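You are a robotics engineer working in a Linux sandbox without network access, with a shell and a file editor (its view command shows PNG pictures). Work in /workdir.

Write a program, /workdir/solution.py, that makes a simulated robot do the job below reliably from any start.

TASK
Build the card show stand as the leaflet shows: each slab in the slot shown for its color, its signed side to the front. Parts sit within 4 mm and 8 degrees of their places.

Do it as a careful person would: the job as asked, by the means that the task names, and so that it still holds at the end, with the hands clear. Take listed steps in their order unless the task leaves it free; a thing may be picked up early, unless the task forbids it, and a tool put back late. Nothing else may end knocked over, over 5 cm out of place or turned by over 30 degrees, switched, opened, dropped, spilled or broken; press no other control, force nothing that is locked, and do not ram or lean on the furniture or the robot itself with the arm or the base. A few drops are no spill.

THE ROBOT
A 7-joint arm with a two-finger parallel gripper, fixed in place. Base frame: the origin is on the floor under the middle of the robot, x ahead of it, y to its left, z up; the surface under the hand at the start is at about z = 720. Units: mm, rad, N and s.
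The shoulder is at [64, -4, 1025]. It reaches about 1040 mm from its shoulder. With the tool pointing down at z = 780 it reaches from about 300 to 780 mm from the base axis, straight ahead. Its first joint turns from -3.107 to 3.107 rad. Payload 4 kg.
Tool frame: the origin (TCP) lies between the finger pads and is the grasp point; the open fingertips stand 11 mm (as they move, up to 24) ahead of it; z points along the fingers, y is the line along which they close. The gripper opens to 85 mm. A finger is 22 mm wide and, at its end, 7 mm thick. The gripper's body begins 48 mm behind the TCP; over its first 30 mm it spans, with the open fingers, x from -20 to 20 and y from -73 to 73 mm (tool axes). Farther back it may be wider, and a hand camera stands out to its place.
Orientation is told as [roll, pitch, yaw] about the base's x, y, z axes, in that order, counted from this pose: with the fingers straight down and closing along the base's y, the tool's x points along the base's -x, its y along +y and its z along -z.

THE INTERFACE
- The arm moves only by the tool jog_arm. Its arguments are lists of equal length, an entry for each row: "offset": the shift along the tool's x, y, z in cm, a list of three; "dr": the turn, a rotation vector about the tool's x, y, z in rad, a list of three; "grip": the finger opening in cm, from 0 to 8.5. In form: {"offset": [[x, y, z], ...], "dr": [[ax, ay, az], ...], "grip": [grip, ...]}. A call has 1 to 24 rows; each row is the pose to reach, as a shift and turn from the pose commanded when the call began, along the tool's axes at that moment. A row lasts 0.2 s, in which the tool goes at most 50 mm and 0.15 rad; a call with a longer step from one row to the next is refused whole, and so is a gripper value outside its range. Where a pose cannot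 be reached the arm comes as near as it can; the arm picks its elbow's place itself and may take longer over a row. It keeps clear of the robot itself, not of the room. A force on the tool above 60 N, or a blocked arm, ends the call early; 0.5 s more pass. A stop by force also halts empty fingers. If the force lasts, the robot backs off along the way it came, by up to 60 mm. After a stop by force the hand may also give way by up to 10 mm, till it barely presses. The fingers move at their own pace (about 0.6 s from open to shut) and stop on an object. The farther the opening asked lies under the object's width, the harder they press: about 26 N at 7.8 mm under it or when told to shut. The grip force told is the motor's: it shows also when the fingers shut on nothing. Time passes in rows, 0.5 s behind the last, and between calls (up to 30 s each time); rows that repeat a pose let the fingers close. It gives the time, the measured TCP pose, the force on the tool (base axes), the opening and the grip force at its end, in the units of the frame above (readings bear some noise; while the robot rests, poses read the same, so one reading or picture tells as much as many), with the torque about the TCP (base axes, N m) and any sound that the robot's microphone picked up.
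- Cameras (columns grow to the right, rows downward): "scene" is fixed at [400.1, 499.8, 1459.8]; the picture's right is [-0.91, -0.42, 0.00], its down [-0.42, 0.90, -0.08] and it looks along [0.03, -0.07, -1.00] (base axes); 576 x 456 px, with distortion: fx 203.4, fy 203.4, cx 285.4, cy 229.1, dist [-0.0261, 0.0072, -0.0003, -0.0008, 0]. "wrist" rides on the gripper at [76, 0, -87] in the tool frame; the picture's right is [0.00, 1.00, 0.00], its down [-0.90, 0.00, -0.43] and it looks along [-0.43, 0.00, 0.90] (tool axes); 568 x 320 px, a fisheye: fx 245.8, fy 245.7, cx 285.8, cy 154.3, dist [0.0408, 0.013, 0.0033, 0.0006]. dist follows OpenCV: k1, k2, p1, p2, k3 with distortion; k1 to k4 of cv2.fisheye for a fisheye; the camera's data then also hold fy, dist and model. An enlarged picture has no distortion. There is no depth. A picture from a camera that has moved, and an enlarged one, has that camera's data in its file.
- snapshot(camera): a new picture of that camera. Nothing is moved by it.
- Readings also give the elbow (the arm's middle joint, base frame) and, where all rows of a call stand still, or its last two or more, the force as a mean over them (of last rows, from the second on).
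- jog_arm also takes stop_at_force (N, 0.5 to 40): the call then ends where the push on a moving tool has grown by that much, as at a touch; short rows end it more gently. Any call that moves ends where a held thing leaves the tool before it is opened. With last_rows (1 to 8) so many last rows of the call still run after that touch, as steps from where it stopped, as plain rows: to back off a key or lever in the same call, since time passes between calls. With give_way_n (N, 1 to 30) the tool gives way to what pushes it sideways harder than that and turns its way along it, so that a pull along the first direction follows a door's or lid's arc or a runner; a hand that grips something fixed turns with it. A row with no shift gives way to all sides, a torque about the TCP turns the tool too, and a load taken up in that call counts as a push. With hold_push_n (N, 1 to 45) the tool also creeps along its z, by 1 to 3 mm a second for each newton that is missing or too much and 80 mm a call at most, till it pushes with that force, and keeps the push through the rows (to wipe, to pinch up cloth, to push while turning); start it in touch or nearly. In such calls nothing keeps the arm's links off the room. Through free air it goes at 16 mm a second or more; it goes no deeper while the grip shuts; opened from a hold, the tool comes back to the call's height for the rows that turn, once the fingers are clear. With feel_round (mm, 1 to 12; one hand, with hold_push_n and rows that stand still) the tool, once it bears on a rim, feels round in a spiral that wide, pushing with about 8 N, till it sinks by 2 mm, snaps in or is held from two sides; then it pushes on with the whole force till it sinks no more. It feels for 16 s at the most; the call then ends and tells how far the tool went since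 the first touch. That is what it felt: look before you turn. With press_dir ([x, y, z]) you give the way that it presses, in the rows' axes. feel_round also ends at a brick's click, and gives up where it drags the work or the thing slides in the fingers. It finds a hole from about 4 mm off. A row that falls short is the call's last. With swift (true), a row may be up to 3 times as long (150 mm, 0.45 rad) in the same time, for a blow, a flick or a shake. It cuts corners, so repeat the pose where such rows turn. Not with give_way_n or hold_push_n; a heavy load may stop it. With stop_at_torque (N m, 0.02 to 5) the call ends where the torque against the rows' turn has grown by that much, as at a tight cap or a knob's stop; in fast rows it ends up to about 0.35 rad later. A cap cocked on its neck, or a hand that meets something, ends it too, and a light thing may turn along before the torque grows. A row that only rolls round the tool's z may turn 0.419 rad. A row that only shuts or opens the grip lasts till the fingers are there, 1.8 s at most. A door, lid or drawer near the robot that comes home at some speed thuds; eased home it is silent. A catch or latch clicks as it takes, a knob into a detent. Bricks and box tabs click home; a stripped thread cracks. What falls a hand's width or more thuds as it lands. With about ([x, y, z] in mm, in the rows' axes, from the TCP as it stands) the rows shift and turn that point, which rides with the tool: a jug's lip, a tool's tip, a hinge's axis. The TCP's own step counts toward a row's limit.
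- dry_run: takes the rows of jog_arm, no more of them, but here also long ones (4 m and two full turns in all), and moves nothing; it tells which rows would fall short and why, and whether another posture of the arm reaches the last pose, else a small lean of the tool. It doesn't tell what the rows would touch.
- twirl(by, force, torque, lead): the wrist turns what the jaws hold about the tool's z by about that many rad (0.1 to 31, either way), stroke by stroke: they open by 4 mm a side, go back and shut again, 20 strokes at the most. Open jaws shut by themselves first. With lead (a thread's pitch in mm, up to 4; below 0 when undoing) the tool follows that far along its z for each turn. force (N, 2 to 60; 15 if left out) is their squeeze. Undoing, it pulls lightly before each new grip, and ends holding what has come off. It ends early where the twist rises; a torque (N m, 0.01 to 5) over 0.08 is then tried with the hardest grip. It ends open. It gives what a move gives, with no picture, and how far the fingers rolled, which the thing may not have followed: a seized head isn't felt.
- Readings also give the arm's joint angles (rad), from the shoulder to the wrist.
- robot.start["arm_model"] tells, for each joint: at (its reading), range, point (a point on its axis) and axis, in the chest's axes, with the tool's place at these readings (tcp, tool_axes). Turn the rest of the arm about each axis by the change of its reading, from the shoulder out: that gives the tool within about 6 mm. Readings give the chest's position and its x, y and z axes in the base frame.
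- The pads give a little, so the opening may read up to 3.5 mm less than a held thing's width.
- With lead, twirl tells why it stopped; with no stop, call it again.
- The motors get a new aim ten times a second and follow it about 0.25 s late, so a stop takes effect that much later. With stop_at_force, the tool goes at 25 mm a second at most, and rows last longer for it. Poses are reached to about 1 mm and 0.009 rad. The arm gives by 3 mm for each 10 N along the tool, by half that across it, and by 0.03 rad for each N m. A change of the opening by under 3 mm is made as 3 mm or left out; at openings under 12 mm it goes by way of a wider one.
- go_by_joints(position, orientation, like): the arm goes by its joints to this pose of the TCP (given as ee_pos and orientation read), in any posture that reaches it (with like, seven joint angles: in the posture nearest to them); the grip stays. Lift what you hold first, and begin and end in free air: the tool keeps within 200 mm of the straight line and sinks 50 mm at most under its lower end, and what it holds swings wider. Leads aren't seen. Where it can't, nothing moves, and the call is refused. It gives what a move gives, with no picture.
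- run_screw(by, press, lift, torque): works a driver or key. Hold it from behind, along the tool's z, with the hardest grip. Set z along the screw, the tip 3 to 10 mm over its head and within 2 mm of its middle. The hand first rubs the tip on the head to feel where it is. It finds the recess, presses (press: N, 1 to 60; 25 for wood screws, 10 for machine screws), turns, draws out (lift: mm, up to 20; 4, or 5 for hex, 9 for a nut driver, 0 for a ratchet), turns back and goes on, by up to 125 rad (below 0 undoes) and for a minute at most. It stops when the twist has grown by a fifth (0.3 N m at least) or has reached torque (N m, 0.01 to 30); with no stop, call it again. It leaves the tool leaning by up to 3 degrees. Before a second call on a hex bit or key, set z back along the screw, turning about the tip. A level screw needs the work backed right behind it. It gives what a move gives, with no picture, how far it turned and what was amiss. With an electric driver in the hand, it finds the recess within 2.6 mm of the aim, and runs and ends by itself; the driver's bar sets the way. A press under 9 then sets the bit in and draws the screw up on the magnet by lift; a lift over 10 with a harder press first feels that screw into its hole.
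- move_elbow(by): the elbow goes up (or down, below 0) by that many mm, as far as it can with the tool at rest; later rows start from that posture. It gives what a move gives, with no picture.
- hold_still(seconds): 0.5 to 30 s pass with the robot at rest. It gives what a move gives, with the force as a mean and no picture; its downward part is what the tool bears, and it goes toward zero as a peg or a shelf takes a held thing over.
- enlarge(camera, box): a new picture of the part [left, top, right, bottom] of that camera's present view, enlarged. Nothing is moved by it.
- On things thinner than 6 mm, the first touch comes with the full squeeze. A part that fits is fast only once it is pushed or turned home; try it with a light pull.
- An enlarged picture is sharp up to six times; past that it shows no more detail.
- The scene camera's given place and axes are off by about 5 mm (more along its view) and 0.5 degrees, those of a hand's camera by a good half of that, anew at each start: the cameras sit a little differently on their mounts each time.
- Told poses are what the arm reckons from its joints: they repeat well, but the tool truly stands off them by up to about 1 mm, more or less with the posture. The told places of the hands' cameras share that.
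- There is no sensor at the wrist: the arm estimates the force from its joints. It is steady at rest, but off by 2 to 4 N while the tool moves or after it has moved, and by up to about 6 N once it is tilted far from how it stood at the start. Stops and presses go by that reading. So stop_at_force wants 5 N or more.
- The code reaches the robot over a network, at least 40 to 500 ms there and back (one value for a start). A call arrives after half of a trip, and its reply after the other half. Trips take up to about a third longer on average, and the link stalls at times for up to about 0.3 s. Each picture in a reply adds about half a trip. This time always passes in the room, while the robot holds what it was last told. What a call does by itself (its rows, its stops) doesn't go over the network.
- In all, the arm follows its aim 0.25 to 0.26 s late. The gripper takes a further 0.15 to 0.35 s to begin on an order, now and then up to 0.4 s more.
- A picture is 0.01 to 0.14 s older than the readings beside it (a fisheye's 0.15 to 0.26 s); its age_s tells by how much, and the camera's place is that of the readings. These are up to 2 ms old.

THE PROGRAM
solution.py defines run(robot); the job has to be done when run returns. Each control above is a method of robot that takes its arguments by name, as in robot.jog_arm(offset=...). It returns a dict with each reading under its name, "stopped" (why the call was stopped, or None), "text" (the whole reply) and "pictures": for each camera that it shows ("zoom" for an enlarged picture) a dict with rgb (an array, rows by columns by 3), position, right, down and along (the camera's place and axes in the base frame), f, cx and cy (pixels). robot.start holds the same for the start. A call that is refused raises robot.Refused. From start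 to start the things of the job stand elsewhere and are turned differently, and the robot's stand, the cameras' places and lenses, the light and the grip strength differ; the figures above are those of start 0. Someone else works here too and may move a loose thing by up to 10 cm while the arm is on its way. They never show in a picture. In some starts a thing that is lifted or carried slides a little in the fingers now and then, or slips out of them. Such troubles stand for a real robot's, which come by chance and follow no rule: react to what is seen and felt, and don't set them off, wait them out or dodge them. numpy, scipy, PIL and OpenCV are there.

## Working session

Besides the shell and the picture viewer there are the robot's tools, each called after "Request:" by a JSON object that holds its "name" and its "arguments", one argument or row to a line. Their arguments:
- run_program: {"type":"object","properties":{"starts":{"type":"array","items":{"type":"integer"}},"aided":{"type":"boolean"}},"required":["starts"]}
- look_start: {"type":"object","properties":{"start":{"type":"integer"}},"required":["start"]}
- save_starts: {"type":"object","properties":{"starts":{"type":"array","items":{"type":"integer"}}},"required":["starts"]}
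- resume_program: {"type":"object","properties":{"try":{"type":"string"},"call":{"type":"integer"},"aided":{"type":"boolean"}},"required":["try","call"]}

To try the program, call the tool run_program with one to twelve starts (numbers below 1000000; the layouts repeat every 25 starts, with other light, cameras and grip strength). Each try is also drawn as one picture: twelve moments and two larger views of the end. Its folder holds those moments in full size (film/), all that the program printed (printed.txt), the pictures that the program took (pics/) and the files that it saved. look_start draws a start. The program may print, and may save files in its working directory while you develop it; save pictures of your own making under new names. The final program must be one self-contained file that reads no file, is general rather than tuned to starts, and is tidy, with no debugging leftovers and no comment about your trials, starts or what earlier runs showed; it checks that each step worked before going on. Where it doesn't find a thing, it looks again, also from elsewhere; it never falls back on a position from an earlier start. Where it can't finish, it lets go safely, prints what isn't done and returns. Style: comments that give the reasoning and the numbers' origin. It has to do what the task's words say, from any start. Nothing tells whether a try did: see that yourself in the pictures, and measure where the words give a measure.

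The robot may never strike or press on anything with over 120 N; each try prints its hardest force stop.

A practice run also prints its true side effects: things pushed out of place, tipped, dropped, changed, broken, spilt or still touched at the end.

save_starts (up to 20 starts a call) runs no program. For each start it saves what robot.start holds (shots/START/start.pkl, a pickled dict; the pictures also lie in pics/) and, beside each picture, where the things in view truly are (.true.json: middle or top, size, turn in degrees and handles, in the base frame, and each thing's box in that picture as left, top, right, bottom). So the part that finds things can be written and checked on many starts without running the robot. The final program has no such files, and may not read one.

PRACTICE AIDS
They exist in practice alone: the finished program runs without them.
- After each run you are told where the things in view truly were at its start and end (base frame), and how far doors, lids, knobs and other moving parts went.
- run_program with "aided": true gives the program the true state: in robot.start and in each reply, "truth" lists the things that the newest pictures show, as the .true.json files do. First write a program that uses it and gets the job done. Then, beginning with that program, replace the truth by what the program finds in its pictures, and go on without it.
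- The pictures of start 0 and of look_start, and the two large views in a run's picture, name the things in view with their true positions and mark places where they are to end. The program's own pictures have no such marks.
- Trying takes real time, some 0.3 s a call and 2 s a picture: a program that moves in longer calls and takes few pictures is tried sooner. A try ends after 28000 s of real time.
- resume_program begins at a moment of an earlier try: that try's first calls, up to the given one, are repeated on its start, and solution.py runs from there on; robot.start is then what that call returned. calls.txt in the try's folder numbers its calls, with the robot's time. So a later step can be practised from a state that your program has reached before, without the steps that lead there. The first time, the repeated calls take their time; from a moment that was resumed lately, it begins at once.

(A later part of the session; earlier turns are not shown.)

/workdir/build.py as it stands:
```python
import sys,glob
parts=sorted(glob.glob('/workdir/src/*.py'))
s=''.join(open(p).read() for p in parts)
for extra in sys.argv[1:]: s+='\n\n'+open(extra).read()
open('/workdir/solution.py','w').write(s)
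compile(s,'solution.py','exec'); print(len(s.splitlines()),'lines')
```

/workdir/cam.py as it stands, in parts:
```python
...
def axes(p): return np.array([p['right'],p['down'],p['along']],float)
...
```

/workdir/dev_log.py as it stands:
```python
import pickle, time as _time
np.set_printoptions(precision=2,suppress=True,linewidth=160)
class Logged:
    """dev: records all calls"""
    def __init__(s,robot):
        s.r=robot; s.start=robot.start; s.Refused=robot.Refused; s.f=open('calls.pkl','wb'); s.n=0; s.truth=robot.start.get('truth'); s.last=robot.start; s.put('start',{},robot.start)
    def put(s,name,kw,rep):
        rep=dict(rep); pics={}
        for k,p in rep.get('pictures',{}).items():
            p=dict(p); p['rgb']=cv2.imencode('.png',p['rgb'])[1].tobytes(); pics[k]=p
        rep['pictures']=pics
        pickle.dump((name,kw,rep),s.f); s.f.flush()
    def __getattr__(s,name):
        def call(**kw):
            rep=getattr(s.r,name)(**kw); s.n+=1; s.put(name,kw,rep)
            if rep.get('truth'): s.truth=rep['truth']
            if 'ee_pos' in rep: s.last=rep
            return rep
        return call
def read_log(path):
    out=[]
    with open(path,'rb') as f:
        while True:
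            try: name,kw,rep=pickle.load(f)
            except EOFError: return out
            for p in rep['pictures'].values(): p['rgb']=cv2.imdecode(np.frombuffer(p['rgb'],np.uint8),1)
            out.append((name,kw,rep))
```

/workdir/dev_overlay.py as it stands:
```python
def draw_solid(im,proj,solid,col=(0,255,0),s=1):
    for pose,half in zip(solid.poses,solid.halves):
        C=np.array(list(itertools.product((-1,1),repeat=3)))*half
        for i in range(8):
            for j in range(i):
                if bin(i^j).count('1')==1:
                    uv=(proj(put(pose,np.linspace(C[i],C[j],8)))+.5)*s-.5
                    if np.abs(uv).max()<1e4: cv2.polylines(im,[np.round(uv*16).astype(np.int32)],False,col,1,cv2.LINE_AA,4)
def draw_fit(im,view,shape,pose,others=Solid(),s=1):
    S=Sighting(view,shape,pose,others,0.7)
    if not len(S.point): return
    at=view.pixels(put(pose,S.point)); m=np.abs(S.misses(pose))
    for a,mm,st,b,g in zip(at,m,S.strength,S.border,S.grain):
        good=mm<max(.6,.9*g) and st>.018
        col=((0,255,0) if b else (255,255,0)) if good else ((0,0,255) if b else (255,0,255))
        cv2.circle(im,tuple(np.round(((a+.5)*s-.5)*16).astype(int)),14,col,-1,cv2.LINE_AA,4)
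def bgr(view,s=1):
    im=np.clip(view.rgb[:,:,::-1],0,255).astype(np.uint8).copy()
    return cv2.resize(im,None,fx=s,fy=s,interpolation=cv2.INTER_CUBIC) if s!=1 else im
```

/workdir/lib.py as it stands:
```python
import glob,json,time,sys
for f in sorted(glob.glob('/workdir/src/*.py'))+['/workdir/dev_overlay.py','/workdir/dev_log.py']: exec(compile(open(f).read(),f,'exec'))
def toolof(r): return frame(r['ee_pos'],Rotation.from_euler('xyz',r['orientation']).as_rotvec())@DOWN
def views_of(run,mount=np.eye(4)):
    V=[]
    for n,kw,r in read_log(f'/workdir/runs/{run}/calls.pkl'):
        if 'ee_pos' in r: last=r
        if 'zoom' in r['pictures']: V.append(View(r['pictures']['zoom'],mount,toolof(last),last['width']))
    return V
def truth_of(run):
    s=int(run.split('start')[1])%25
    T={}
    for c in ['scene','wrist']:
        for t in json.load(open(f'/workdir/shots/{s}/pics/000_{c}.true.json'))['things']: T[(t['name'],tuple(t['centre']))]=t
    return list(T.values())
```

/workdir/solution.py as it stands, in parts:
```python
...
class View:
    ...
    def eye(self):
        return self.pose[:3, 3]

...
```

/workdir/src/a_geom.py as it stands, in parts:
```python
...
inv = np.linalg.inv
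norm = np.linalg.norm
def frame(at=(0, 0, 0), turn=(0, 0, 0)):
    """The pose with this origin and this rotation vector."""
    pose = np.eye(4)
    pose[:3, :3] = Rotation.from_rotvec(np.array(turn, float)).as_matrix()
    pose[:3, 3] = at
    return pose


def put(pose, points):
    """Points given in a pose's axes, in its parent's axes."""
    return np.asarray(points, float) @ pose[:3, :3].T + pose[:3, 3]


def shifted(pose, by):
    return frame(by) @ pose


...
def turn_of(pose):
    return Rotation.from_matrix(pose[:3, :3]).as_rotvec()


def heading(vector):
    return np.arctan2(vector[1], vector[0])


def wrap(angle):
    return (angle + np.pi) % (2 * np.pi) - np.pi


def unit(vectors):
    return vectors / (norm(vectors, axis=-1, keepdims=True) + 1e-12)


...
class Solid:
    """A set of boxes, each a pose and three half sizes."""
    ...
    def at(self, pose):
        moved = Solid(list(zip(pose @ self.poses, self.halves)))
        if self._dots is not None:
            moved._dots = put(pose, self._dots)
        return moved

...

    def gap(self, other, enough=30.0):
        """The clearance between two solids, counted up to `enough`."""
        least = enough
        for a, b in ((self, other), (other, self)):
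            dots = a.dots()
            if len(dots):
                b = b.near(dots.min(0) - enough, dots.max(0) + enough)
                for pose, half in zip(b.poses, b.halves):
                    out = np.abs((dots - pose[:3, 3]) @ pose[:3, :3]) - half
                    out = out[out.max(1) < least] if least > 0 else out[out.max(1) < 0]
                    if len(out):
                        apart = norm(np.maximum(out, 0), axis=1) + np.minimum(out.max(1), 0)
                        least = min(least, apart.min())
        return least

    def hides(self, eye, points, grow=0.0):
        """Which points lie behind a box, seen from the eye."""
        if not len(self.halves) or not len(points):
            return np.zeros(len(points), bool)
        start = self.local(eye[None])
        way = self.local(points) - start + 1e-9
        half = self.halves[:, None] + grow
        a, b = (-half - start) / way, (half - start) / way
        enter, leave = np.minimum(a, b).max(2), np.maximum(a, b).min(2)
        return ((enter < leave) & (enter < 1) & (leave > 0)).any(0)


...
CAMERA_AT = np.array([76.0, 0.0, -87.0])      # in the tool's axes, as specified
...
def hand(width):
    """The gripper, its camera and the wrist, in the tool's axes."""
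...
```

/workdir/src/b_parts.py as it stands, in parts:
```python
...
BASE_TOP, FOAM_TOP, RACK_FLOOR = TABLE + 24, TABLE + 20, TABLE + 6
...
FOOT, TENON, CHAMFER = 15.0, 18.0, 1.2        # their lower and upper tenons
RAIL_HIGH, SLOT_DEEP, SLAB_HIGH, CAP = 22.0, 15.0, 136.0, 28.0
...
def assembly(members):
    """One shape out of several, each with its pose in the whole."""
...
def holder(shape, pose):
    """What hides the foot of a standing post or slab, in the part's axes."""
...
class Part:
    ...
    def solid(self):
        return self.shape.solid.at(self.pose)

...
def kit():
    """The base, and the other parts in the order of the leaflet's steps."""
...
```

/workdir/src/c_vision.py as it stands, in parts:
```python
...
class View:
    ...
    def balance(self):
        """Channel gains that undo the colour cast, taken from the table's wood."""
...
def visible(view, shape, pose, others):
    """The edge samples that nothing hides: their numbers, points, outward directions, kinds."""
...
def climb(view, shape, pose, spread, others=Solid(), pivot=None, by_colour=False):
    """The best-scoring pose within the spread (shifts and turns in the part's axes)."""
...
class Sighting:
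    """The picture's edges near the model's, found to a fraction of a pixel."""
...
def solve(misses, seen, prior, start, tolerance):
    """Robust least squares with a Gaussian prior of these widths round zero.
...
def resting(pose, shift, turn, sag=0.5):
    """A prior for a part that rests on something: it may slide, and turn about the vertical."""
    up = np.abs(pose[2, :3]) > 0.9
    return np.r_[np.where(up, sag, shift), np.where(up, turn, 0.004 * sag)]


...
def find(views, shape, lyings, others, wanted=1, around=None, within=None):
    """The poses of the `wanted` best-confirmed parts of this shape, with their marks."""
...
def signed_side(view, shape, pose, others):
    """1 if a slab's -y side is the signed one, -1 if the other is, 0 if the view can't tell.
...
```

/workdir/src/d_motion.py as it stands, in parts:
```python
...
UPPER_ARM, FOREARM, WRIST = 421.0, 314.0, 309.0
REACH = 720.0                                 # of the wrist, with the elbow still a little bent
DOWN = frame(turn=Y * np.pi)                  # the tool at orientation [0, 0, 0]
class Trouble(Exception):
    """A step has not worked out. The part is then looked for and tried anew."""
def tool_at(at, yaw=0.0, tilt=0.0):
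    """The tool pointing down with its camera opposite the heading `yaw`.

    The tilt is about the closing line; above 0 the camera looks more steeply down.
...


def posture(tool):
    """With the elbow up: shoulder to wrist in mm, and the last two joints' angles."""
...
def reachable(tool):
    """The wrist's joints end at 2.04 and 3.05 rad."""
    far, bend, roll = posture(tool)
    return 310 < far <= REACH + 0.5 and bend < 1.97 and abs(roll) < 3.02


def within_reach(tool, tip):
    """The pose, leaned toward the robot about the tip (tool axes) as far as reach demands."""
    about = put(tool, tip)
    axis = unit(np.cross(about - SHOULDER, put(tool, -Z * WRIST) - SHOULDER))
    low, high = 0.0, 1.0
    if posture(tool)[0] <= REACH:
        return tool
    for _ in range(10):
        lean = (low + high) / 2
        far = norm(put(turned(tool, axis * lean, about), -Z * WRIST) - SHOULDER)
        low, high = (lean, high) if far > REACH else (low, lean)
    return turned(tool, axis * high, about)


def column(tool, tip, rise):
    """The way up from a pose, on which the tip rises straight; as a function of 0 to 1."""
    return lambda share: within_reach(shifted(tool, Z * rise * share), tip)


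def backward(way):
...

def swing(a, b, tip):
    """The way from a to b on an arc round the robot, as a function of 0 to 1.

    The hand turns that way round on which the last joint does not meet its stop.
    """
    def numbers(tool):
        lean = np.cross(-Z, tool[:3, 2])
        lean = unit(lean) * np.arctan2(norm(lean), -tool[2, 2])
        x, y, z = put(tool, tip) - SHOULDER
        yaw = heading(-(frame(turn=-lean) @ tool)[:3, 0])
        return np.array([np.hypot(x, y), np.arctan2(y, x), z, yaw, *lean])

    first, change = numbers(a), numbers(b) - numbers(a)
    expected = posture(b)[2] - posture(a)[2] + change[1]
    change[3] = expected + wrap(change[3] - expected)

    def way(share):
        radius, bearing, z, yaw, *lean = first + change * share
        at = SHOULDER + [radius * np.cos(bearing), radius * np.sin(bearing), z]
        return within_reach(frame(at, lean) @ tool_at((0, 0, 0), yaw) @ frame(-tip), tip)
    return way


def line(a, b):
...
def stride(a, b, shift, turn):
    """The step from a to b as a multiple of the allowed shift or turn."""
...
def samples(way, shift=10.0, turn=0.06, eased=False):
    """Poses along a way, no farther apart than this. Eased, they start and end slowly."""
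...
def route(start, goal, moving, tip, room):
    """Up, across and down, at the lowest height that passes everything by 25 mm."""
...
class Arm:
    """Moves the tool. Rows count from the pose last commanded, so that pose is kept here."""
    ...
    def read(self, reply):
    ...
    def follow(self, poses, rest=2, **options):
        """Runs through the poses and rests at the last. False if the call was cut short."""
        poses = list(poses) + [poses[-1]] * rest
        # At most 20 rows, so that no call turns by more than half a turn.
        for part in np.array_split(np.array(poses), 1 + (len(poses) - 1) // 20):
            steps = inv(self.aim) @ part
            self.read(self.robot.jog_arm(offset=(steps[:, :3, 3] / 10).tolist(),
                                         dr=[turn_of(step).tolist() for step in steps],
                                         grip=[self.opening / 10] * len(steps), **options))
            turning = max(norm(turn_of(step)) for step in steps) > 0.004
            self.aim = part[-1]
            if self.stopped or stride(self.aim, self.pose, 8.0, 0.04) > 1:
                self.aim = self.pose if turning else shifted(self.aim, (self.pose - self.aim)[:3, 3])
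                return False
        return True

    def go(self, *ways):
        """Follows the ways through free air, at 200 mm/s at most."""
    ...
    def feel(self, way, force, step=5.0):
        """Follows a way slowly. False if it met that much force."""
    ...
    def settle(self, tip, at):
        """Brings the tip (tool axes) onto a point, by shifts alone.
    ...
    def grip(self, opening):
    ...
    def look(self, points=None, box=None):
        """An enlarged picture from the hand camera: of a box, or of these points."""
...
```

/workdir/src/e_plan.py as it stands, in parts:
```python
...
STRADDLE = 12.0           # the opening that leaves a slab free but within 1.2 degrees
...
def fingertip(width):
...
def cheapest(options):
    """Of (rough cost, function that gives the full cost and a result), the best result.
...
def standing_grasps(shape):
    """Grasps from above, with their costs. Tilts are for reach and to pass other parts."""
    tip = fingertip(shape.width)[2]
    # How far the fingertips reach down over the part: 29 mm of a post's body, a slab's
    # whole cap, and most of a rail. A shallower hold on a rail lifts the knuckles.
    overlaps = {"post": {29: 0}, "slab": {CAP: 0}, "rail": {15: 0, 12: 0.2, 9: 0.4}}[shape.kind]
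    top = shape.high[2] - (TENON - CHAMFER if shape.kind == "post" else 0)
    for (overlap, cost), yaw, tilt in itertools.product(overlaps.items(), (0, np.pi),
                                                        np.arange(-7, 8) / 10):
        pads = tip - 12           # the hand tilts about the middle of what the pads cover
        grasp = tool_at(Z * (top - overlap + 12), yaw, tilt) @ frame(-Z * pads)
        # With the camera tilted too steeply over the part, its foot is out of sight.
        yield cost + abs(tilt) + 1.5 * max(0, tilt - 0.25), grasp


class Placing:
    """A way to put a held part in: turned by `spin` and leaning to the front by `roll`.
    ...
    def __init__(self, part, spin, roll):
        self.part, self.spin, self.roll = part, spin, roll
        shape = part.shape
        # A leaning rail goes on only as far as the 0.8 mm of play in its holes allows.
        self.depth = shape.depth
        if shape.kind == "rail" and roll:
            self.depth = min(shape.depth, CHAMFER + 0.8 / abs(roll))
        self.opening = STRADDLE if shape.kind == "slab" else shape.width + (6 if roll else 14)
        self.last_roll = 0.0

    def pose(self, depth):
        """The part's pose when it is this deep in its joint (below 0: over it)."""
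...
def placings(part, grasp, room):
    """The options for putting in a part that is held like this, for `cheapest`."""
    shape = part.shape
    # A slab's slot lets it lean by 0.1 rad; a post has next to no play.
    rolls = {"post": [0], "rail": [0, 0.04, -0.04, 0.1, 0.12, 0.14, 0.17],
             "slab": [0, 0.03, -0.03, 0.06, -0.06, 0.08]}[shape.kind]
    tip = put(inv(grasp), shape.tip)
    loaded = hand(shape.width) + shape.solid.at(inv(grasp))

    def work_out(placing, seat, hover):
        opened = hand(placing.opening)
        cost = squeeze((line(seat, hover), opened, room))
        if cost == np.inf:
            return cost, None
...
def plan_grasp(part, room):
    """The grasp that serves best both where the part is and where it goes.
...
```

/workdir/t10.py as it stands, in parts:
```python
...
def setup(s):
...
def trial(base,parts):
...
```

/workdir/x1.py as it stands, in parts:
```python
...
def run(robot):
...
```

```bash
cd /workdir; python3 - <<'E'
s=open('src/e_plan.py').read()
s=s.replace('''"slab": {CAP: 0}, "rail": {15: 0, 12: 0.2, 9: 0.4}}[shape.kind]''','''"slab": {CAP: 0, 20: 0.05, 14: 0.25},
                "rail": {15: 0, 12: 0.15, 9: 0.35}}[shape.kind]''')
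s=s.replace('''        # A leaning rail goes on only as far as the 0.8 mm of play in its holes allows.
        self.depth = shape.depth
        if shape.kind == "rail" and roll:
            self.depth = min(shape.depth, CHAMFER + 0.8 / abs(roll))
        self.opening = STRADDLE if shape.kind == "slab" else shape.width + (6 if roll else 14)
''','''        # A leaning part goes in only as far as the play of its joint allows (0.8 mm in a
        # rail's holes, 1.5 mm in a slot). It slides down the rest when it is let go.
        play = 1.1 if shape.kind == "slab" else 0.8
        self.depth = min(shape.depth, CHAMFER + play / (abs(roll) + 1e-9))
        self.opening = STRADDLE if shape.kind == "slab" else shape.width + (4 if roll else 14)
''')
s=s.replace('''    # A slab's slot lets it lean by 0.1 rad; a post has next to no play.
    rolls = {"post": [0], "rail": [0, 0.04, -0.04, 0.1, 0.12, 0.14, 0.17],
             "slab": [0, 0.03, -0.03, 0.06, -0.06, 0.08]}[shape.kind]''','''    rolls = {"post": [0], "rail": [0, 0.04, -0.04, 0.14, 0.17, 0.2],
             "slab": [0, 0.04, -0.04, 0.06, 0.08, -0.08, 0.11]}[shape.kind]''')
open('src/e_plan.py','w').write(s)
E
cat > t12.py <<'E'
exec(open('t10.py').read().split("if __name__")[0])
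import cProfile,pstats
base,parts=setup(4)
cProfile.run('print(trial(base,parts))','/tmp/prof'); pstats.Stats('/tmp/prof').sort_stats('cumtime').print_stats(14)
p=parts[-1]; p.pose=setup(4)[1][-1].pose; room=sum([q.solid() for q in [base]+parts if q is not p],Solid())
for c,G in standing_grasps(p.shape):
    if abs(G[2,3]-132)<3:
        t=p.pose@G; pl=Placing(p,np.eye(4),.08); print(G[0,0].round(1),np.arcsin(G[2,0]).round(1),np.array(posture(shifted(t,Z*28))),np.array(posture(pl.pose(-10)@G)))
E
python3 t12.py | cut -c1-330 | grep -v '^$'
```

```text
lp t0.1 r0.00/0.00 z110 c0.0 | rp t-0.3 r0.00/0.00 z110 c0.0 | tr t-0.0 r0.00/0.00 z31 c0.0 | lp t-0.3 r0.00/0.00 z45 c0.0 | rp t-0.2 r0.00/0.00 z45 c0.3 | mr t-0.0 r0.20/0.00 z31 c0.9 | os t-0.0 r0.00/0.00 z132 c0.0 | ps t0.2 r0.00/0.00 z132 c0.0 | gs t-0.0 r0.08/0.09 z140 c0.3 | bs t-0.5 r0.11/0.17 z131 c0.5 | rs t-0.0 r0.08/0
Sun Dec 27 14:55:48 2026    /tmp/prof
         12018823 function calls (12002934 primitive calls) in 59.311 seconds
   Ordered by: cumulative time
   List reduced from 172 to 14 due to restriction <14>
   ncalls  tottime  percall  cumtime  percall filename:lineno(function)
        1    0.000    0.000   59.311   59.311 {built-in method builtins.exec}
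        1    0.000    0.000   59.311   59.311 <string>:1(<module>)
        1    0.008    0.008   59.311   59.311 <string>:11(trial)
       12    0.012    0.001   56.498    4.708 /workdir/src/e_plan.py:147(plan_grasp)
   188/23    0.008    0.000   55.777    2.425 /workdir/src/e_plan.py:45(cheapest)
     2360    0.104    0.000   54.928    0.023 /workdir/src/e_plan.py:33(squeeze)
      165    0.004    0.000   52.980    0.321 /workdir/src/e_plan.py:154(work_out)
     1251    0.031    0.000   49.141    0.039 /workdir/src/e_plan.py:122(work_out)
    14679   11.487    0.001   46.555    0.003 /workdir/src/a_geom.py:123(gap)
   579587   33.931    0.000   33.931    0.000 {method 'reduce' of 'numpy.ufunc' objects}
   204770    0.149    0.000   30.989    0.000 {method 'max' of 'numpy.ndarray' objects}
     2843    0.066    0.000    7.155    0.003 /workdir/src/d_motion.py:97(samples)
    32345    0.799    0.000    4.521    0.000 /workdir/src/d_motion.py:24(posture)
-0.8 -0.7 [847.46   2.13  -1.  ] [550.11   0.77  -1.49]
-0.8 -0.6 [832.36   2.09  -0.99] [569.    0.8  -1.7]
-0.9 -0.5 [816.63   2.04  -0.98] [589.36   0.87  -1.89]
-0.9 -0.4 [800.38   2.    -0.97] [610.83   0.96  -2.05]
-1.0 -0.3 [783.77   1.95  -0.98] [633.11   1.07  -2.17]
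-1.0 -0.2 [766.92   1.9   -0.98] [655.9    1.2   -2.27]
-1.0 -0.1 [750.     1.85  -0.99] [678.94   1.35  -2.34]
-1.0 -0.0 [733.19   1.72  -1.01] [701.98   1.52  -2.39]
-1.0 0.1 [716.66   1.5   -1.05] [724.8    1.74  -2.42]
-1.0 0.2 [700.6    1.36  -1.12] [747.21   1.99  -2.43]
-1.0 0.3 [685.22   1.25  -1.2 ] [769.02   2.06  -2.43]
-0.9 0.4 [670.71   1.16  -1.31] [790.08   2.12  -2.42]
-0.9 0.5 [657.29   1.1   -1.42] [810.24   2.17  -2.41]
-0.8 0.6 [645.16   1.06  -1.55] [829.38   2.23  -2.39]
-0.8 0.7 [634.51   1.04  -1.69] [847.37   2.29  -2.37]
0.8 -0.7 [634.51   1.04   1.45] [847.37   2.29   0.77]
0.8 -0.6 [645.16   1.06   1.59] [829.38   2.23   0.75]
0.9 -0.5 [657.29   1.1    1.72] [810.24   2.17   0.73]
0.9 -0.4 [670.71   1.16   1.84] [790.08   2.12   0.72]
1.0 -0.3 [685.22   1.25   1.94] [769.02   2.06   0.72]
1.0 -0.2 [700.6    1.36   2.03] [747.21   1.99   0.71]
1.0 -0.1 [716.66   1.5    2.09] [724.8    1.74   0.72]
1.0 -0.0 [733.19   1.72   2.13] [701.98   1.52   0.75]
1.0 0.1 [750.     1.85   2.15] [678.94   1.35   0.8 ]
1.0 0.2 [766.92   1.9    2.16] [655.9    1.2    0.87]
1.0 0.3 [783.77   1.95   2.17] [633.11   1.07   0.97]
0.9 0.4 [800.38   2.     2.17] [610.83   0.96   1.1 ]
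0.9 0.5 [816.63   2.04   2.16] [589.36   0.87   1.25]
0.8 0.6 [832.36   2.09   2.16] [569.     0.8    1.44]
0.8 0.7 [847.46   2.13   2.14] [550.11   0.77   1.65]
```

```bash
cd /workdir; python3 - <<'E'
s=open('src/a_geom.py').read()
a=s.index("    def gap(self"); b=s.index("    def hides(")
s=s[:a]+'''    def gap(self, other, enough=30.0):
        """The clearance between two solids, counted up to `enough`."""
        least = enough
        for a, b in ((self, other), (other, self)):
            dots = np.ascontiguousarray(a.dots().T)
            if not dots.size:
                break
            b = b.near(dots.min(1) - enough, dots.max(1) + enough)
            for pose, half in zip(b.poses, b.halves):
                out = np.abs(pose[:3, :3].T @ (dots - pose[:3, 3:])) - half[:, None]
                most = out.max(0)
                close = most < max(least, 0)
                if close.any():
                    apart = norm(np.maximum(out[:, close], 0), axis=0) + np.minimum(most[close], 0)
                    least = min(least, apart.min())
            if not len(b.halves):
                break
        return least

'''+s[b:]
open('src/a_geom.py','w').write(s)
s=open('src/d_motion.py').read()
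s=s.replace("REACH = 720.0                                 # of the wrist, with the elbow still a little bent",
"REACH, STRETCH = 718.0, 728.0                 # of the wrist: on the way, and where it must be")
s=s.replace("310 < far <= REACH + 0.5","310 < far <= STRETCH")
s=s.replace('''def within_reach(tool, tip):''','''def within_reach(tool, tip, reach=REACH):''').replace("if posture(tool)[0] <= REACH:","if posture(tool)[0] <= reach:").replace("if far > REACH else","if far > reach else")
s=s.replace('''    return lambda share: within_reach(shifted(tool, Z * rise * share), tip)''','''    reach = max(REACH, posture(tool)[0])
    return lambda share: within_reach(shifted(tool, Z * rise * share), tip, reach)''')
s=s.replace('''    change[3] = expected + wrap(change[3] - expected)
''','''    change[3] = expected + wrap(change[3] - expected)
    reach = max(REACH, posture(a)[0], posture(b)[0])
''').replace("tool_at((0, 0, 0), yaw) @ frame(-tip), tip)","tool_at((0, 0, 0), yaw) @ frame(-tip), tip, reach)")
open('src/d_motion.py','w').write(s)
E
cat > src/f_build.py <<'E'


# ----------------------------------------------------------------------------
# The job
# ----------------------------------------------------------------------------
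WIDE = (126, 0, 445, 319)         # the largest square of the hand camera's picture
# Where a blocked part is tried next, along and across its joint, in mm.
PECKS = ((0, 0), (0, 0), (0.9, 0), (-0.9, 0), (0, 0.9), (0, -0.9), (1.8, 0), (-1.8, 0))


def camera_at(eye, yaw, tilt):
    """The tool's pose that brings the camera there."""
    tool = tool_at((0, 0, 0), yaw, tilt)
    return shifted(tool, eye - put(tool, CAMERA_AT))


def facing(point, distance, yaw, tilt):
    """The tool's pose that has a point in the middle of the picture's free upper part."""
    sight = tool_at((0, 0, 0), yaw, tilt)[:3, :3] @ unit(np.array([-0.17, 0, 1]))
    return camera_at(point - sight * distance, yaw, tilt)


def lyings(shape):
    """The ways in which a part stands in the kit."""
    height = {"base": BASE_TOP, "slab": RACK_FLOOR}.get(shape.kind, FOAM_TOP)
    return [frame(Z * height)]


class Builder:
    def __init__(self, robot):
        self.robot, self.arm = robot, Arm(robot)
        self.base, self.parts = kit()
        self.held, self.grasp = None, None

    # --- what is where -------------------------------------------------------
    def room(self, *leaving_out):
        """All parts whose place is known, but for the one in the hand."""
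        return sum((part.solid() for part in [self.base] + self.parts
                    if part.pose is not None and part is not self.held and part not in leaving_out),
                   Solid())

    def load(self):
        """The held part in the tool's axes."""
        return self.held.shape.solid.at(inv(self.grasp)) if self.held else Solid()

    def tip(self):
        """The point that leads the way, in the tool's axes."""
        return put(inv(self.grasp), self.held.shape.tip) if self.held else fingertip(self.arm.opening)

    def hiding(self, view, *leaving_out):
        return self.room(*leaving_out) + self.load().at(view.tool)

    def frame_parts(self):
        """The wooden parts that are built so far."""
        return [self.base] + [p for p in self.parts if p.built and p.shape.kind != "slab"]

    def move_stand(self, pose):
        move = pose @ inv(self.base.pose)
        for part in [self.base] + [p for p in self.parts if p.built]:
            part.pose = move @ part.pose

    # --- moving --------------------------------------------------------------
    def ways_to(self, goal):
        moving = hand(self.arm.opening if not self.held else self.held.shape.width) + self.load()
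        return route(self.arm.aim, goal, moving, self.tip(), self.room())

    def travel(self, goal):
        self.arm.go(*self.ways_to(within_reach(goal, self.tip(), STRETCH)))

    # --- looking round -------------------------------------------------------
    def sweep(self, bearings, side):
        """Pictures of the table within reach, from above everything on it (leaflet: 985)."""
        if abs(bearings[-1] - np.degrees(heading(self.arm.pose[:3, 3]))) < np.ptp(bearings) / 2:
            bearings = bearings[::-1]
        views = []
        for bearing in np.radians(bearings):
            eye = np.array([620 * np.cos(bearing), 620 * np.sin(bearing), 1185])
            self.travel(camera_at(eye, bearing + np.pi + side * np.pi / 2, 0.2))
            views.append(self.arm.look(box=WIDE))
        if self.arm.gain is None:
            self.arm.gain = np.median([view.balance() for view in views], axis=0)
        for view in views:
            view.gain = self.arm.gain
        return views

    def find_stand(self, views):
        found = find(views, self.base.shape, lyings(self.base.shape), Solid())
        if found and self.base.pose is None:
            self.base.pose = found[0][0]
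        elif found:
            self.move_stand(found[0][0])
        return bool(found)

    def calibrate(self):
        """Finds how the hand camera really sits, from the base's edges seen from seven sides.

        Its told pose is out by some 3 mm and 0.3 degrees, far more than the joints' play.
        """
        base, views, poses = self.base, [], []
        first = np.sign(posture(self.arm.pose)[2])
        for turn, tilt in ((2.2, 0.2), (1.1, 0.2), (0, -0.25), (0, 0.55), (-1.1, 0.0), (-2.2, 0.2)):
            middle = base.pose[:3, 3]
            self.travel(facing(middle, 340, heading(middle) + np.pi + first * turn, tilt))
            view = self.arm.look(base.solid().dots())
            pose = climb(view, base.shape, base.pose, resting(base.pose, 12, 0.06, 0))[0]
            pose, mark = fit([view], base.shape, pose, [4, 4, 4, 0.01, 0.01, 0.02])
            if mark < 0.7:
                raise Trouble("the base is not where it was")
            views.append(view)
            poses.append(pose)
        seen = [Sighting(view, base.shape, pose, Solid(), 1.0) for view, pose in zip(views, poses)]

        def misses(values):
            pose, mount = base.pose @ frame(*values[6:12].reshape(2, 3)), frame(*values[:6].reshape(2, 3))
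            return np.concatenate([s.misses(pose, shifted(s.view.told @ mount, slack))
                                   for s, slack in zip(seen, values[12:].reshape(-1, 3))])

        # Unknowns: the mount, the base's pose, and the arm's own error at each view.
        prior = np.r_[[4] * 3, [0.01] * 3, 6, 6, 1.5, 0.002, 0.002, 0.03, [0.25] * 3 * len(views)]
        values = np.zeros(len(prior))
        for tolerance in (30, 3, 0.7):
            values = solve(misses, seen, prior, values, tolerance)
        if np.abs(values[12:]).max() > 1.5 or np.median(np.abs(misses(values))) > 0.3:
            raise Trouble("the views of the base do not agree")
        self.arm.mount = frame(*values[:6].reshape(2, 3))
        base.pose = base.pose @ frame(*values[6:12].reshape(2, 3))
        self.calibrated = True

    def find_parts(self, views):
        """Looks for those parts of the kit whose place is not known."""
        for view in views:
            view.pose = view.told @ self.arm.mount
        lost = [part for part in self.parts if part.pose is None]
        for shape in dict.fromkeys(part.shape for part in lost):
            alike = [part for part in lost if part.shape is shape]
            found = find(views, shape, lyings(shape), self.room(), len(alike))
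            # The nearer one first: it would be in the way of the other.
            for part, (pose, _) in zip(alike, sorted(found, key=lambda f: norm(f[0][:2, 3]))):
                part.pose, part.side_known = pose, shape.kind != "slab"

    def read_labels(self):
        """Looks at the slabs' faces at a slant, to learn which side is signed."""
        for part, tilt in itertools.product(self.parts, (0.0, -0.25)):
            if part.side_known or part.pose is None:
                continue
            top, normal = put(part.pose, Z * SLAB_HIGH), part.pose[:3, 1]
            # From the robot's side, with the camera on the hand's far side, looking outward.
            outward = normal * np.sign(normal @ top)
            self.travel(facing(top + outward * 40, 300, heading(-outward), 0.85 - tilt))
            view = self.arm.look(box=(166, 0, 406, 240))
            for slab in self.parts:
                if not slab.side_known and slab.pose is not None:
                    side = signed_side(view, slab.shape, slab.pose, self.room(slab))
                    slab.side_known = side != 0
                    if side < 0:
                        slab.pose = slab.pose @ frame(turn=Z * np.pi)

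    def survey(self):
        """Finds the stand and all loose parts; where one is missing, looks from elsewhere."""
        for part in self.parts:
            if not part.built and part is not self.held:
                part.pose = None
        stand_found = False
        for bearings, side in ((np.arange(0, 76, 15), 1), (np.arange(-22, 100, 15), -1)):
            views = self.sweep(bearings, side)
            stand_found = stand_found or self.find_stand(views)
            if stand_found:
                if not self.calibrated:
                    self.calibrate()
                self.find_parts(views)
                if all(part.pose is not None for part in self.parts):
                    break
        if not stand_found:
            raise Trouble("the base is not to be seen")
        self.read_labels()

    # --- looking closely -----------------------------------------------------
    def see_loose(self, part):
        """Measures a part that is about to be picked up."""
        view = self.arm.look(part.solid().dots())
        others = self.room(part) + holder(part.shape, part.pose).at(part.pose)
        prior = resting(part.pose, 2.5, 0.05, 0.3)
        pose, mark = fit([view], part.shape, part.pose, prior, others, np.zeros(3), 3.0)
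        if mark < 0.8:
            near = climb(view, part.shape, part.pose, resting(part.pose, 12, 0.2, 0), others)[0]
            pose, mark = max((pose, mark), fit([view], part.shape, near, prior, others, np.zeros(3)),
                             key=lambda f: f[1])
        if mark < 0.6:
            raise Trouble(f"the {part.name} is not where it was")
        part.pose = pose

    def see_stand(self, view):
        """Measures the stand anew: the arm's reckoning changes a little with its posture."""
        members = self.frame_parts()
        stand = assembly([(p.shape, inv(self.base.pose) @ p.pose) for p in members])
        others, pose = self.hiding(view, *members), self.base.pose
        if len(visible(view, stand, pose, others)[0]) < 20:
            return
        pose, mark = fit([view], stand, pose, resting(pose, 1.5, 0.008, 0.4), others, reach=2.5)
        if mark < 0.7:
            near = climb(view, stand, self.base.pose, resting(pose, 15, 0.1, 0), others)[0]
            pose, mark = max((pose, mark), fit([view], stand, near, resting(pose, 2, 0.02), others),
                             key=lambda f: f[1])
        if mark < 0.55:
            raise Trouble("the stand is not where it was")
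        self.move_stand(pose)

    def see_held(self, view):
        """Measures how the part sits in the fingers, which only let it slide in their plane."""
        part, pivot, others = self.held, self.grasp[:3, 3], self.room()
        pose = view.tool @ inv(self.grasp)
        loose = [3, 0.3, 3, 0.002, 0.04, 0.002]
        free, mark = fit([view], part.shape, pose, loose, others, pivot)
        if mark < 0.85:
            near = climb(view, part.shape, pose, [20, 0, 20, 0, 0.3, 0], others, pivot)[0]
            free, mark = max((free, mark), fit([view], part.shape, near, loose, others, pivot),
                             key=lambda f: f[1])
        if mark < 0.5:
            raise Trouble(f"the {part.name} is not in the hand as it was")
        slide = inv(pose) @ free
        if norm(put(slide, pivot) - pivot) < 1.2 and abs(turn_of(slide)[1]) < 0.015:
            # That is within what one picture can tell: the grasp as made is the better guide.
            free = fit([view], part.shape, pose, [0.3, 0.3, 0.3, 0.001, 0.002, 0.002],
                       others, pivot, 1.2)[0]
        self.grasp = inv(free) @ view.tool

    def see_joint(self, part, *more_points):
        """One picture of the held part and its joint, so that the camera's errors cancel."""
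        mouth = put(part.target(), part.shape.tip + Z * part.shape.depth)
        around = mouth + 55 * np.array([X, Y, -X, -Y])
        view = self.arm.look(np.vstack([put(self.arm.pose, self.load().dots()), around, *more_points]))
        self.see_held(view)
        self.see_stand(view)
        carrier = part.carrier
        if carrier is not self.base:
            carrier.pose = fit([view], carrier.shape, carrier.pose, resting(carrier.pose, 0.4, 0.003, 0.3),
                               self.hiding(view, carrier), reach=1.5)[0]

    def see_built(self, part):
        """Measures a part that has been let go. Returns how high it sits and how it leans."""
        view = self.arm.look(part.solid().dots())
        self.see_stand(view)
        shape, target, others = part.shape, part.target(), self.room(part)
        lean = 0.02 if shape.kind == "post" else 0.1
        prior = [0.7, 0.7, 4, lean, 0.02, 0.01]
        pose, mark = fit([view], shape, target, prior, others, shape.tip)
        if mark < 0.8:
            near = climb(view, shape, shifted(target, Z * 8), [2, 2, 12, 1.5 * lean, 0.06, 0.02],
                         others, shape.tip)[0]
            pose, mark = max((pose, mark), fit([view], shape, near, prior, others, shape.tip),
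                             key=lambda f: f[1])
        if mark < 0.55:
            raise Trouble(f"the {part.name} is not in its place")
        part.pose = pose
        off = inv(target) @ pose
        return put(off, shape.middle) - shape.middle, turn_of(off)

    # --- picking and placing ---------------------------------------------------
    def pick(self, part):
        arm, shape = self.arm, part.shape
        part.pose, grasp = plan_grasp(part, self.room(part))
        arm.opening = shape.width + PLAY
        tip = fingertip(arm.opening)
        self.travel(column(part.pose @ grasp, tip, LOOK_RISE)(1))
        self.see_loose(part)
        tool = part.pose @ grasp
        way = backward(column(tool, tip, LOOK_RISE))
        arm.go(line(arm.aim, way(0)), lambda share: way(0.2 * share))
        if not arm.feel(lambda share: way(0.2 + 0.8 * share), 12):
            raise Trouble(f"the fingers met something on the way to the {part.name}")
        arm.settle(tip, put(tool, tip))
        arm.grip(0)
        if not shape.width - 3.5 < arm.width < shape.width + 1.5:
            raise Trouble(f"the fingers missed the {part.name}")
        # The pads centre the part and square it; the rest of its pose stays as it was seen.
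        slip = inv(grasp) @ inv(part.pose) @ arm.pose
        self.held, self.grasp = part, grasp @ frame(slip[:3, 3] * (X + Z), turn_of(slip) * Y)
        if not arm.feel(line(arm.aim, shifted(arm.aim, Z * LIFT_OUT)), 18):
            raise Trouble(f"the {part.name} does not come out")

    def best_placing(self, part):
        placing = cheapest(placings(part, self.grasp, self.room()))[1]
        if placing is None:
            raise Trouble(f"the {part.name} can't be put in as it is held")
        return placing

    def carry(self, part):
        """Brings the held part over its joint, with a look from above before coming down."""
        placing = self.best_placing(part)
        self.arm.go(*self.ways_to(placing.pose(-40) @ self.grasp)[:2])
        before = placing.pose(0) @ self.grasp
        self.see_joint(part, self.base.solid().dots())
        if stride(before, placing.pose(0) @ self.grasp, 3.0, 0.02) > 1:
            placing = self.best_placing(part)
        hover, tip = placing.pose(-HOVER) @ self.grasp, self.tip()
        down = backward(column(hover, tip, put(self.arm.aim, tip)[2] - put(hover, tip)[2]))
        self.arm.go(swing(self.arm.aim, down(0), tip), down)
        return placing

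    def insert(self, part, placing):
        """Feels the part into its joint; where it bears on the rim, looks and tries again."""
        arm, tip = self.arm, part.shape.tip
        for peck in PECKS:
            self.see_joint(part)
            aside = part.target()[:3, :2] @ peck
            over, seat = shifted(placing.pose(-2.5), aside), placing.pose(placing.depth)
            arm.go(line(arm.aim, over @ self.grasp))
            arm.settle(self.tip(), put(over, tip))
            # Where it can go right home, 1 mm further gives a push of about 3 N.
            way = put(seat, tip) + aside - put(over, tip) - Z * (placing.depth == part.shape.depth)
            start = arm.aim
            arm.feel(line(start, shifted(start, way)), 7, step=2.0)
            if put(arm.pose, self.tip())[2] < put(seat, tip)[2] + 2.0:
                return
            if arm.width < part.shape.width - 3.5:
                break
            arm.go(line(arm.aim, shifted(start, Z * (HOVER - 2.5))))
        raise Trouble(f"the {part.name} does not go in")

    def release(self, part, placing):
        arm = self.arm
        drift = (arm.pose - placing.pose(placing.depth) @ self.grasp)[:3, 3] * (X + Y)
        parting = shifted(placing.parting(self.grasp), drift)
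        arm.grip(placing.opening)
        self.held, part.pose = None, part.target()
        if part.shape.kind == "slab":
            arm.follow(samples(line(arm.aim, parting), 4.0, 0.03)[1:])
        arm.go(column(arm.aim, self.tip(), LOOK_RISE))

    def add(self, part):
        self.pick(part)
        placing = self.carry(part)
        self.insert(part, placing)
        self.release(part, placing)
        self.see_built(part)
        part.built = True

    def build(self):
        self.calibrated = False
        self.survey()
        for part in self.parts:
            self.add(part)
        self.arm.go(column(self.arm.aim, self.tip(), 100))


def run(robot):
    Builder(robot).build()
E
cat > dev_trace.py <<'E'
import os,sys,traceback
_robot=None; _depth=[0]; _pic=[0]
def _say(*a): print('%5.0f #%d'%(_robot.last['time'],_robot.n),*a,flush=True)
_fit=fit; _fits=[]
def fit(views,shape,pose,prior,others=Solid(),pivot=None,reach=2.5,start=None):
    r=_fit(views,shape,pose,prior,others,pivot,reach,start)
    if len(views)==1: _fits.append((views[0],shape,r[0],others,r[1],pose))
    return r
def _dump(tag):
    seen={}
    for v,sh,p,o,m,p0 in _fits: seen.setdefault(id(v),(v,{}))[1][sh.kind+sh.colour]=(sh,p,o)
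    for v,d in seen.values():
        im=bgr(v)
        for sh,p,o in d.values(): draw_fit(im,v,sh,p,o)
        cv2.putText(im,'%d %s'%(_robot.n,tag),(4,560),0,.6,(255,255,255),2)
        cv2.imwrite('ov_%03d_%s.jpg'%(_robot.n,tag),im)
def _rel(a,b):
    d=inv(a)@b; return '%s %s'%(np.round(d[:3,3],1),np.round(turn_of(d)*1000).astype(int))
def _wrap(cls,name,after=None,pics=False):
    if not hasattr(cls,name): return
    f=getattr(cls,name)
    def g(self,*a,**k):
        if pics: _fits.clear()
        pre=dict(grasp=getattr(self,'grasp',None),base=self.base.pose if hasattr(self,'base') else None,pose=getattr(a[0],'pose',None) if a else None,n=len(_fits))
        try: r=f(self,*a,**k)
        except Trouble as e:
            if not getattr(e,'told',0): _say('TROUBLE in',name,e,[round(x[4],2) for x in _fits[pre['n']:]][-6:],'w',_robot.last['width'],'F',_robot.last['force'],_robot.last['stopped']); e.told=1
            if pics: _dump(name)
            raise
        if after:
            t=after(self,r,pre,*a)
            if t: _say(name,t,[round(float(x[4]),2) for x in _fits[pre['n']:]] if pics else '')
        if pics: _dump(name)
        return r
    setattr(cls,name,g)
_wrap(Builder,'calibrate',lambda s,r,p:'%s base %s %.1f'%(_rel(np.eye(4),s.arm.mount),s.base.pose[:3,3],np.degrees(heading(s.base.pose[:3,0]))),True)
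_wrap(Builder,'survey',lambda s,r,p,*a:' '.join('%s:%s'%(q.name[:2]+q.shape.kind[0],None if q.pose is None else '%.0f,%.0f,%.0f/%.0f%s'%(*q.pose[:3,3],np.degrees(heading(q.pose[:3,0])),'' if q.side_known else '?')) for q in s.parts if not q.built))
_wrap(Builder,'read_labels',None,True)
_wrap(Builder,'see_loose',lambda s,r,p,part,*a:part.name+' '+_rel(p['pose'],part.pose),True)
_wrap(Builder,'see_joint',lambda s,r,p,part,*a:'held %s stand %s'%(_rel(np.eye(4),p['grasp']@inv(s.grasp)),_rel(p['base'],s.base.pose)),True)
_wrap(Builder,'see_built',lambda s,r,p,part,*a:'%s %s'%(part.name,_rel(part.target(),part.pose)),True)
_wrap(Builder,'pick',lambda s,r,p,part,*a:'w %.1f tilt %.2f z %.0f q %s'%(s.arm.width,np.arcsin(s.grasp[2,0]),s.grasp[2,3],np.array(posture(s.arm.pose))))
_wrap(Builder,'carry',lambda s,r,p,part,*a:'roll %.2f/%.2f depth %.1f q %s'%(r.roll,r.last_roll,r.depth,np.array(posture(s.arm.pose))))
_wrap(Builder,'insert',lambda s,r,p,part,pl,*a:'off %s F %s %s'%(np.round(put(inv(pl.pose(pl.depth))@s.arm.pose@inv(s.grasp),part.shape.tip)-part.shape.tip,1),s.arm.force,s.arm.stopped))
_wrap(Builder,'release')
_follow=Arm.follow
def follow(self,poses,rest=2,**o):
    ok=_follow(self,poses,rest,**o)
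    if not ok: _say('  cut short',self.stopped,'F',self.force,'w',self.width,_rel(poses[-1],self.pose),[l for l in _robot.last['text'].split('\n') if 'reach' in l or 'ound' in l])
    return ok
Arm.follow=follow
_run=run
def run(robot):
    global _robot
    _robot=Logged(robot); t=_time.time()
    try: _run(_robot)
    except Trouble as e: print('ENDED',e)
    _say('done, real %.0f s, cpu %.0f s'%(_time.time()-t,_time.process_time()))
E
cat > mk.sh <<'E'
python3 build.py dev_overlay.py dev_log.py dev_trace.py "$@"
E
sh mk.sh; python3 t10.py 4
```

```text
1654 lines
4 lp t0.1 r0.00/0.00 z110 c0.0 | rp t-0.3 r0.00/0.00 z110 c0.0 | tr t-0.0 r0.00/0.00 z31 c0.0 | lp t-0.3 r0.00/0.00 z45 c0.0 | rp t-0.2 r0.00/0.00 z45 c0.3 | mr t-0.0 r0.20/0.00 z31 c0.9 | os t-0.0 r0.00/0.00 z132 c0.0 | ps t0.2 r0.00/0.00 z132 c0.0 | gs t-0.0 r0.08/0.09 z140 c0.3 | bs t-0.5 r0.11/0.17 z131 c0.5 | rs t-0.0 r0.08/0.09 z140 c0.4 | ys t0.1 r0.08/0.09 z140 c1.1 18s
```

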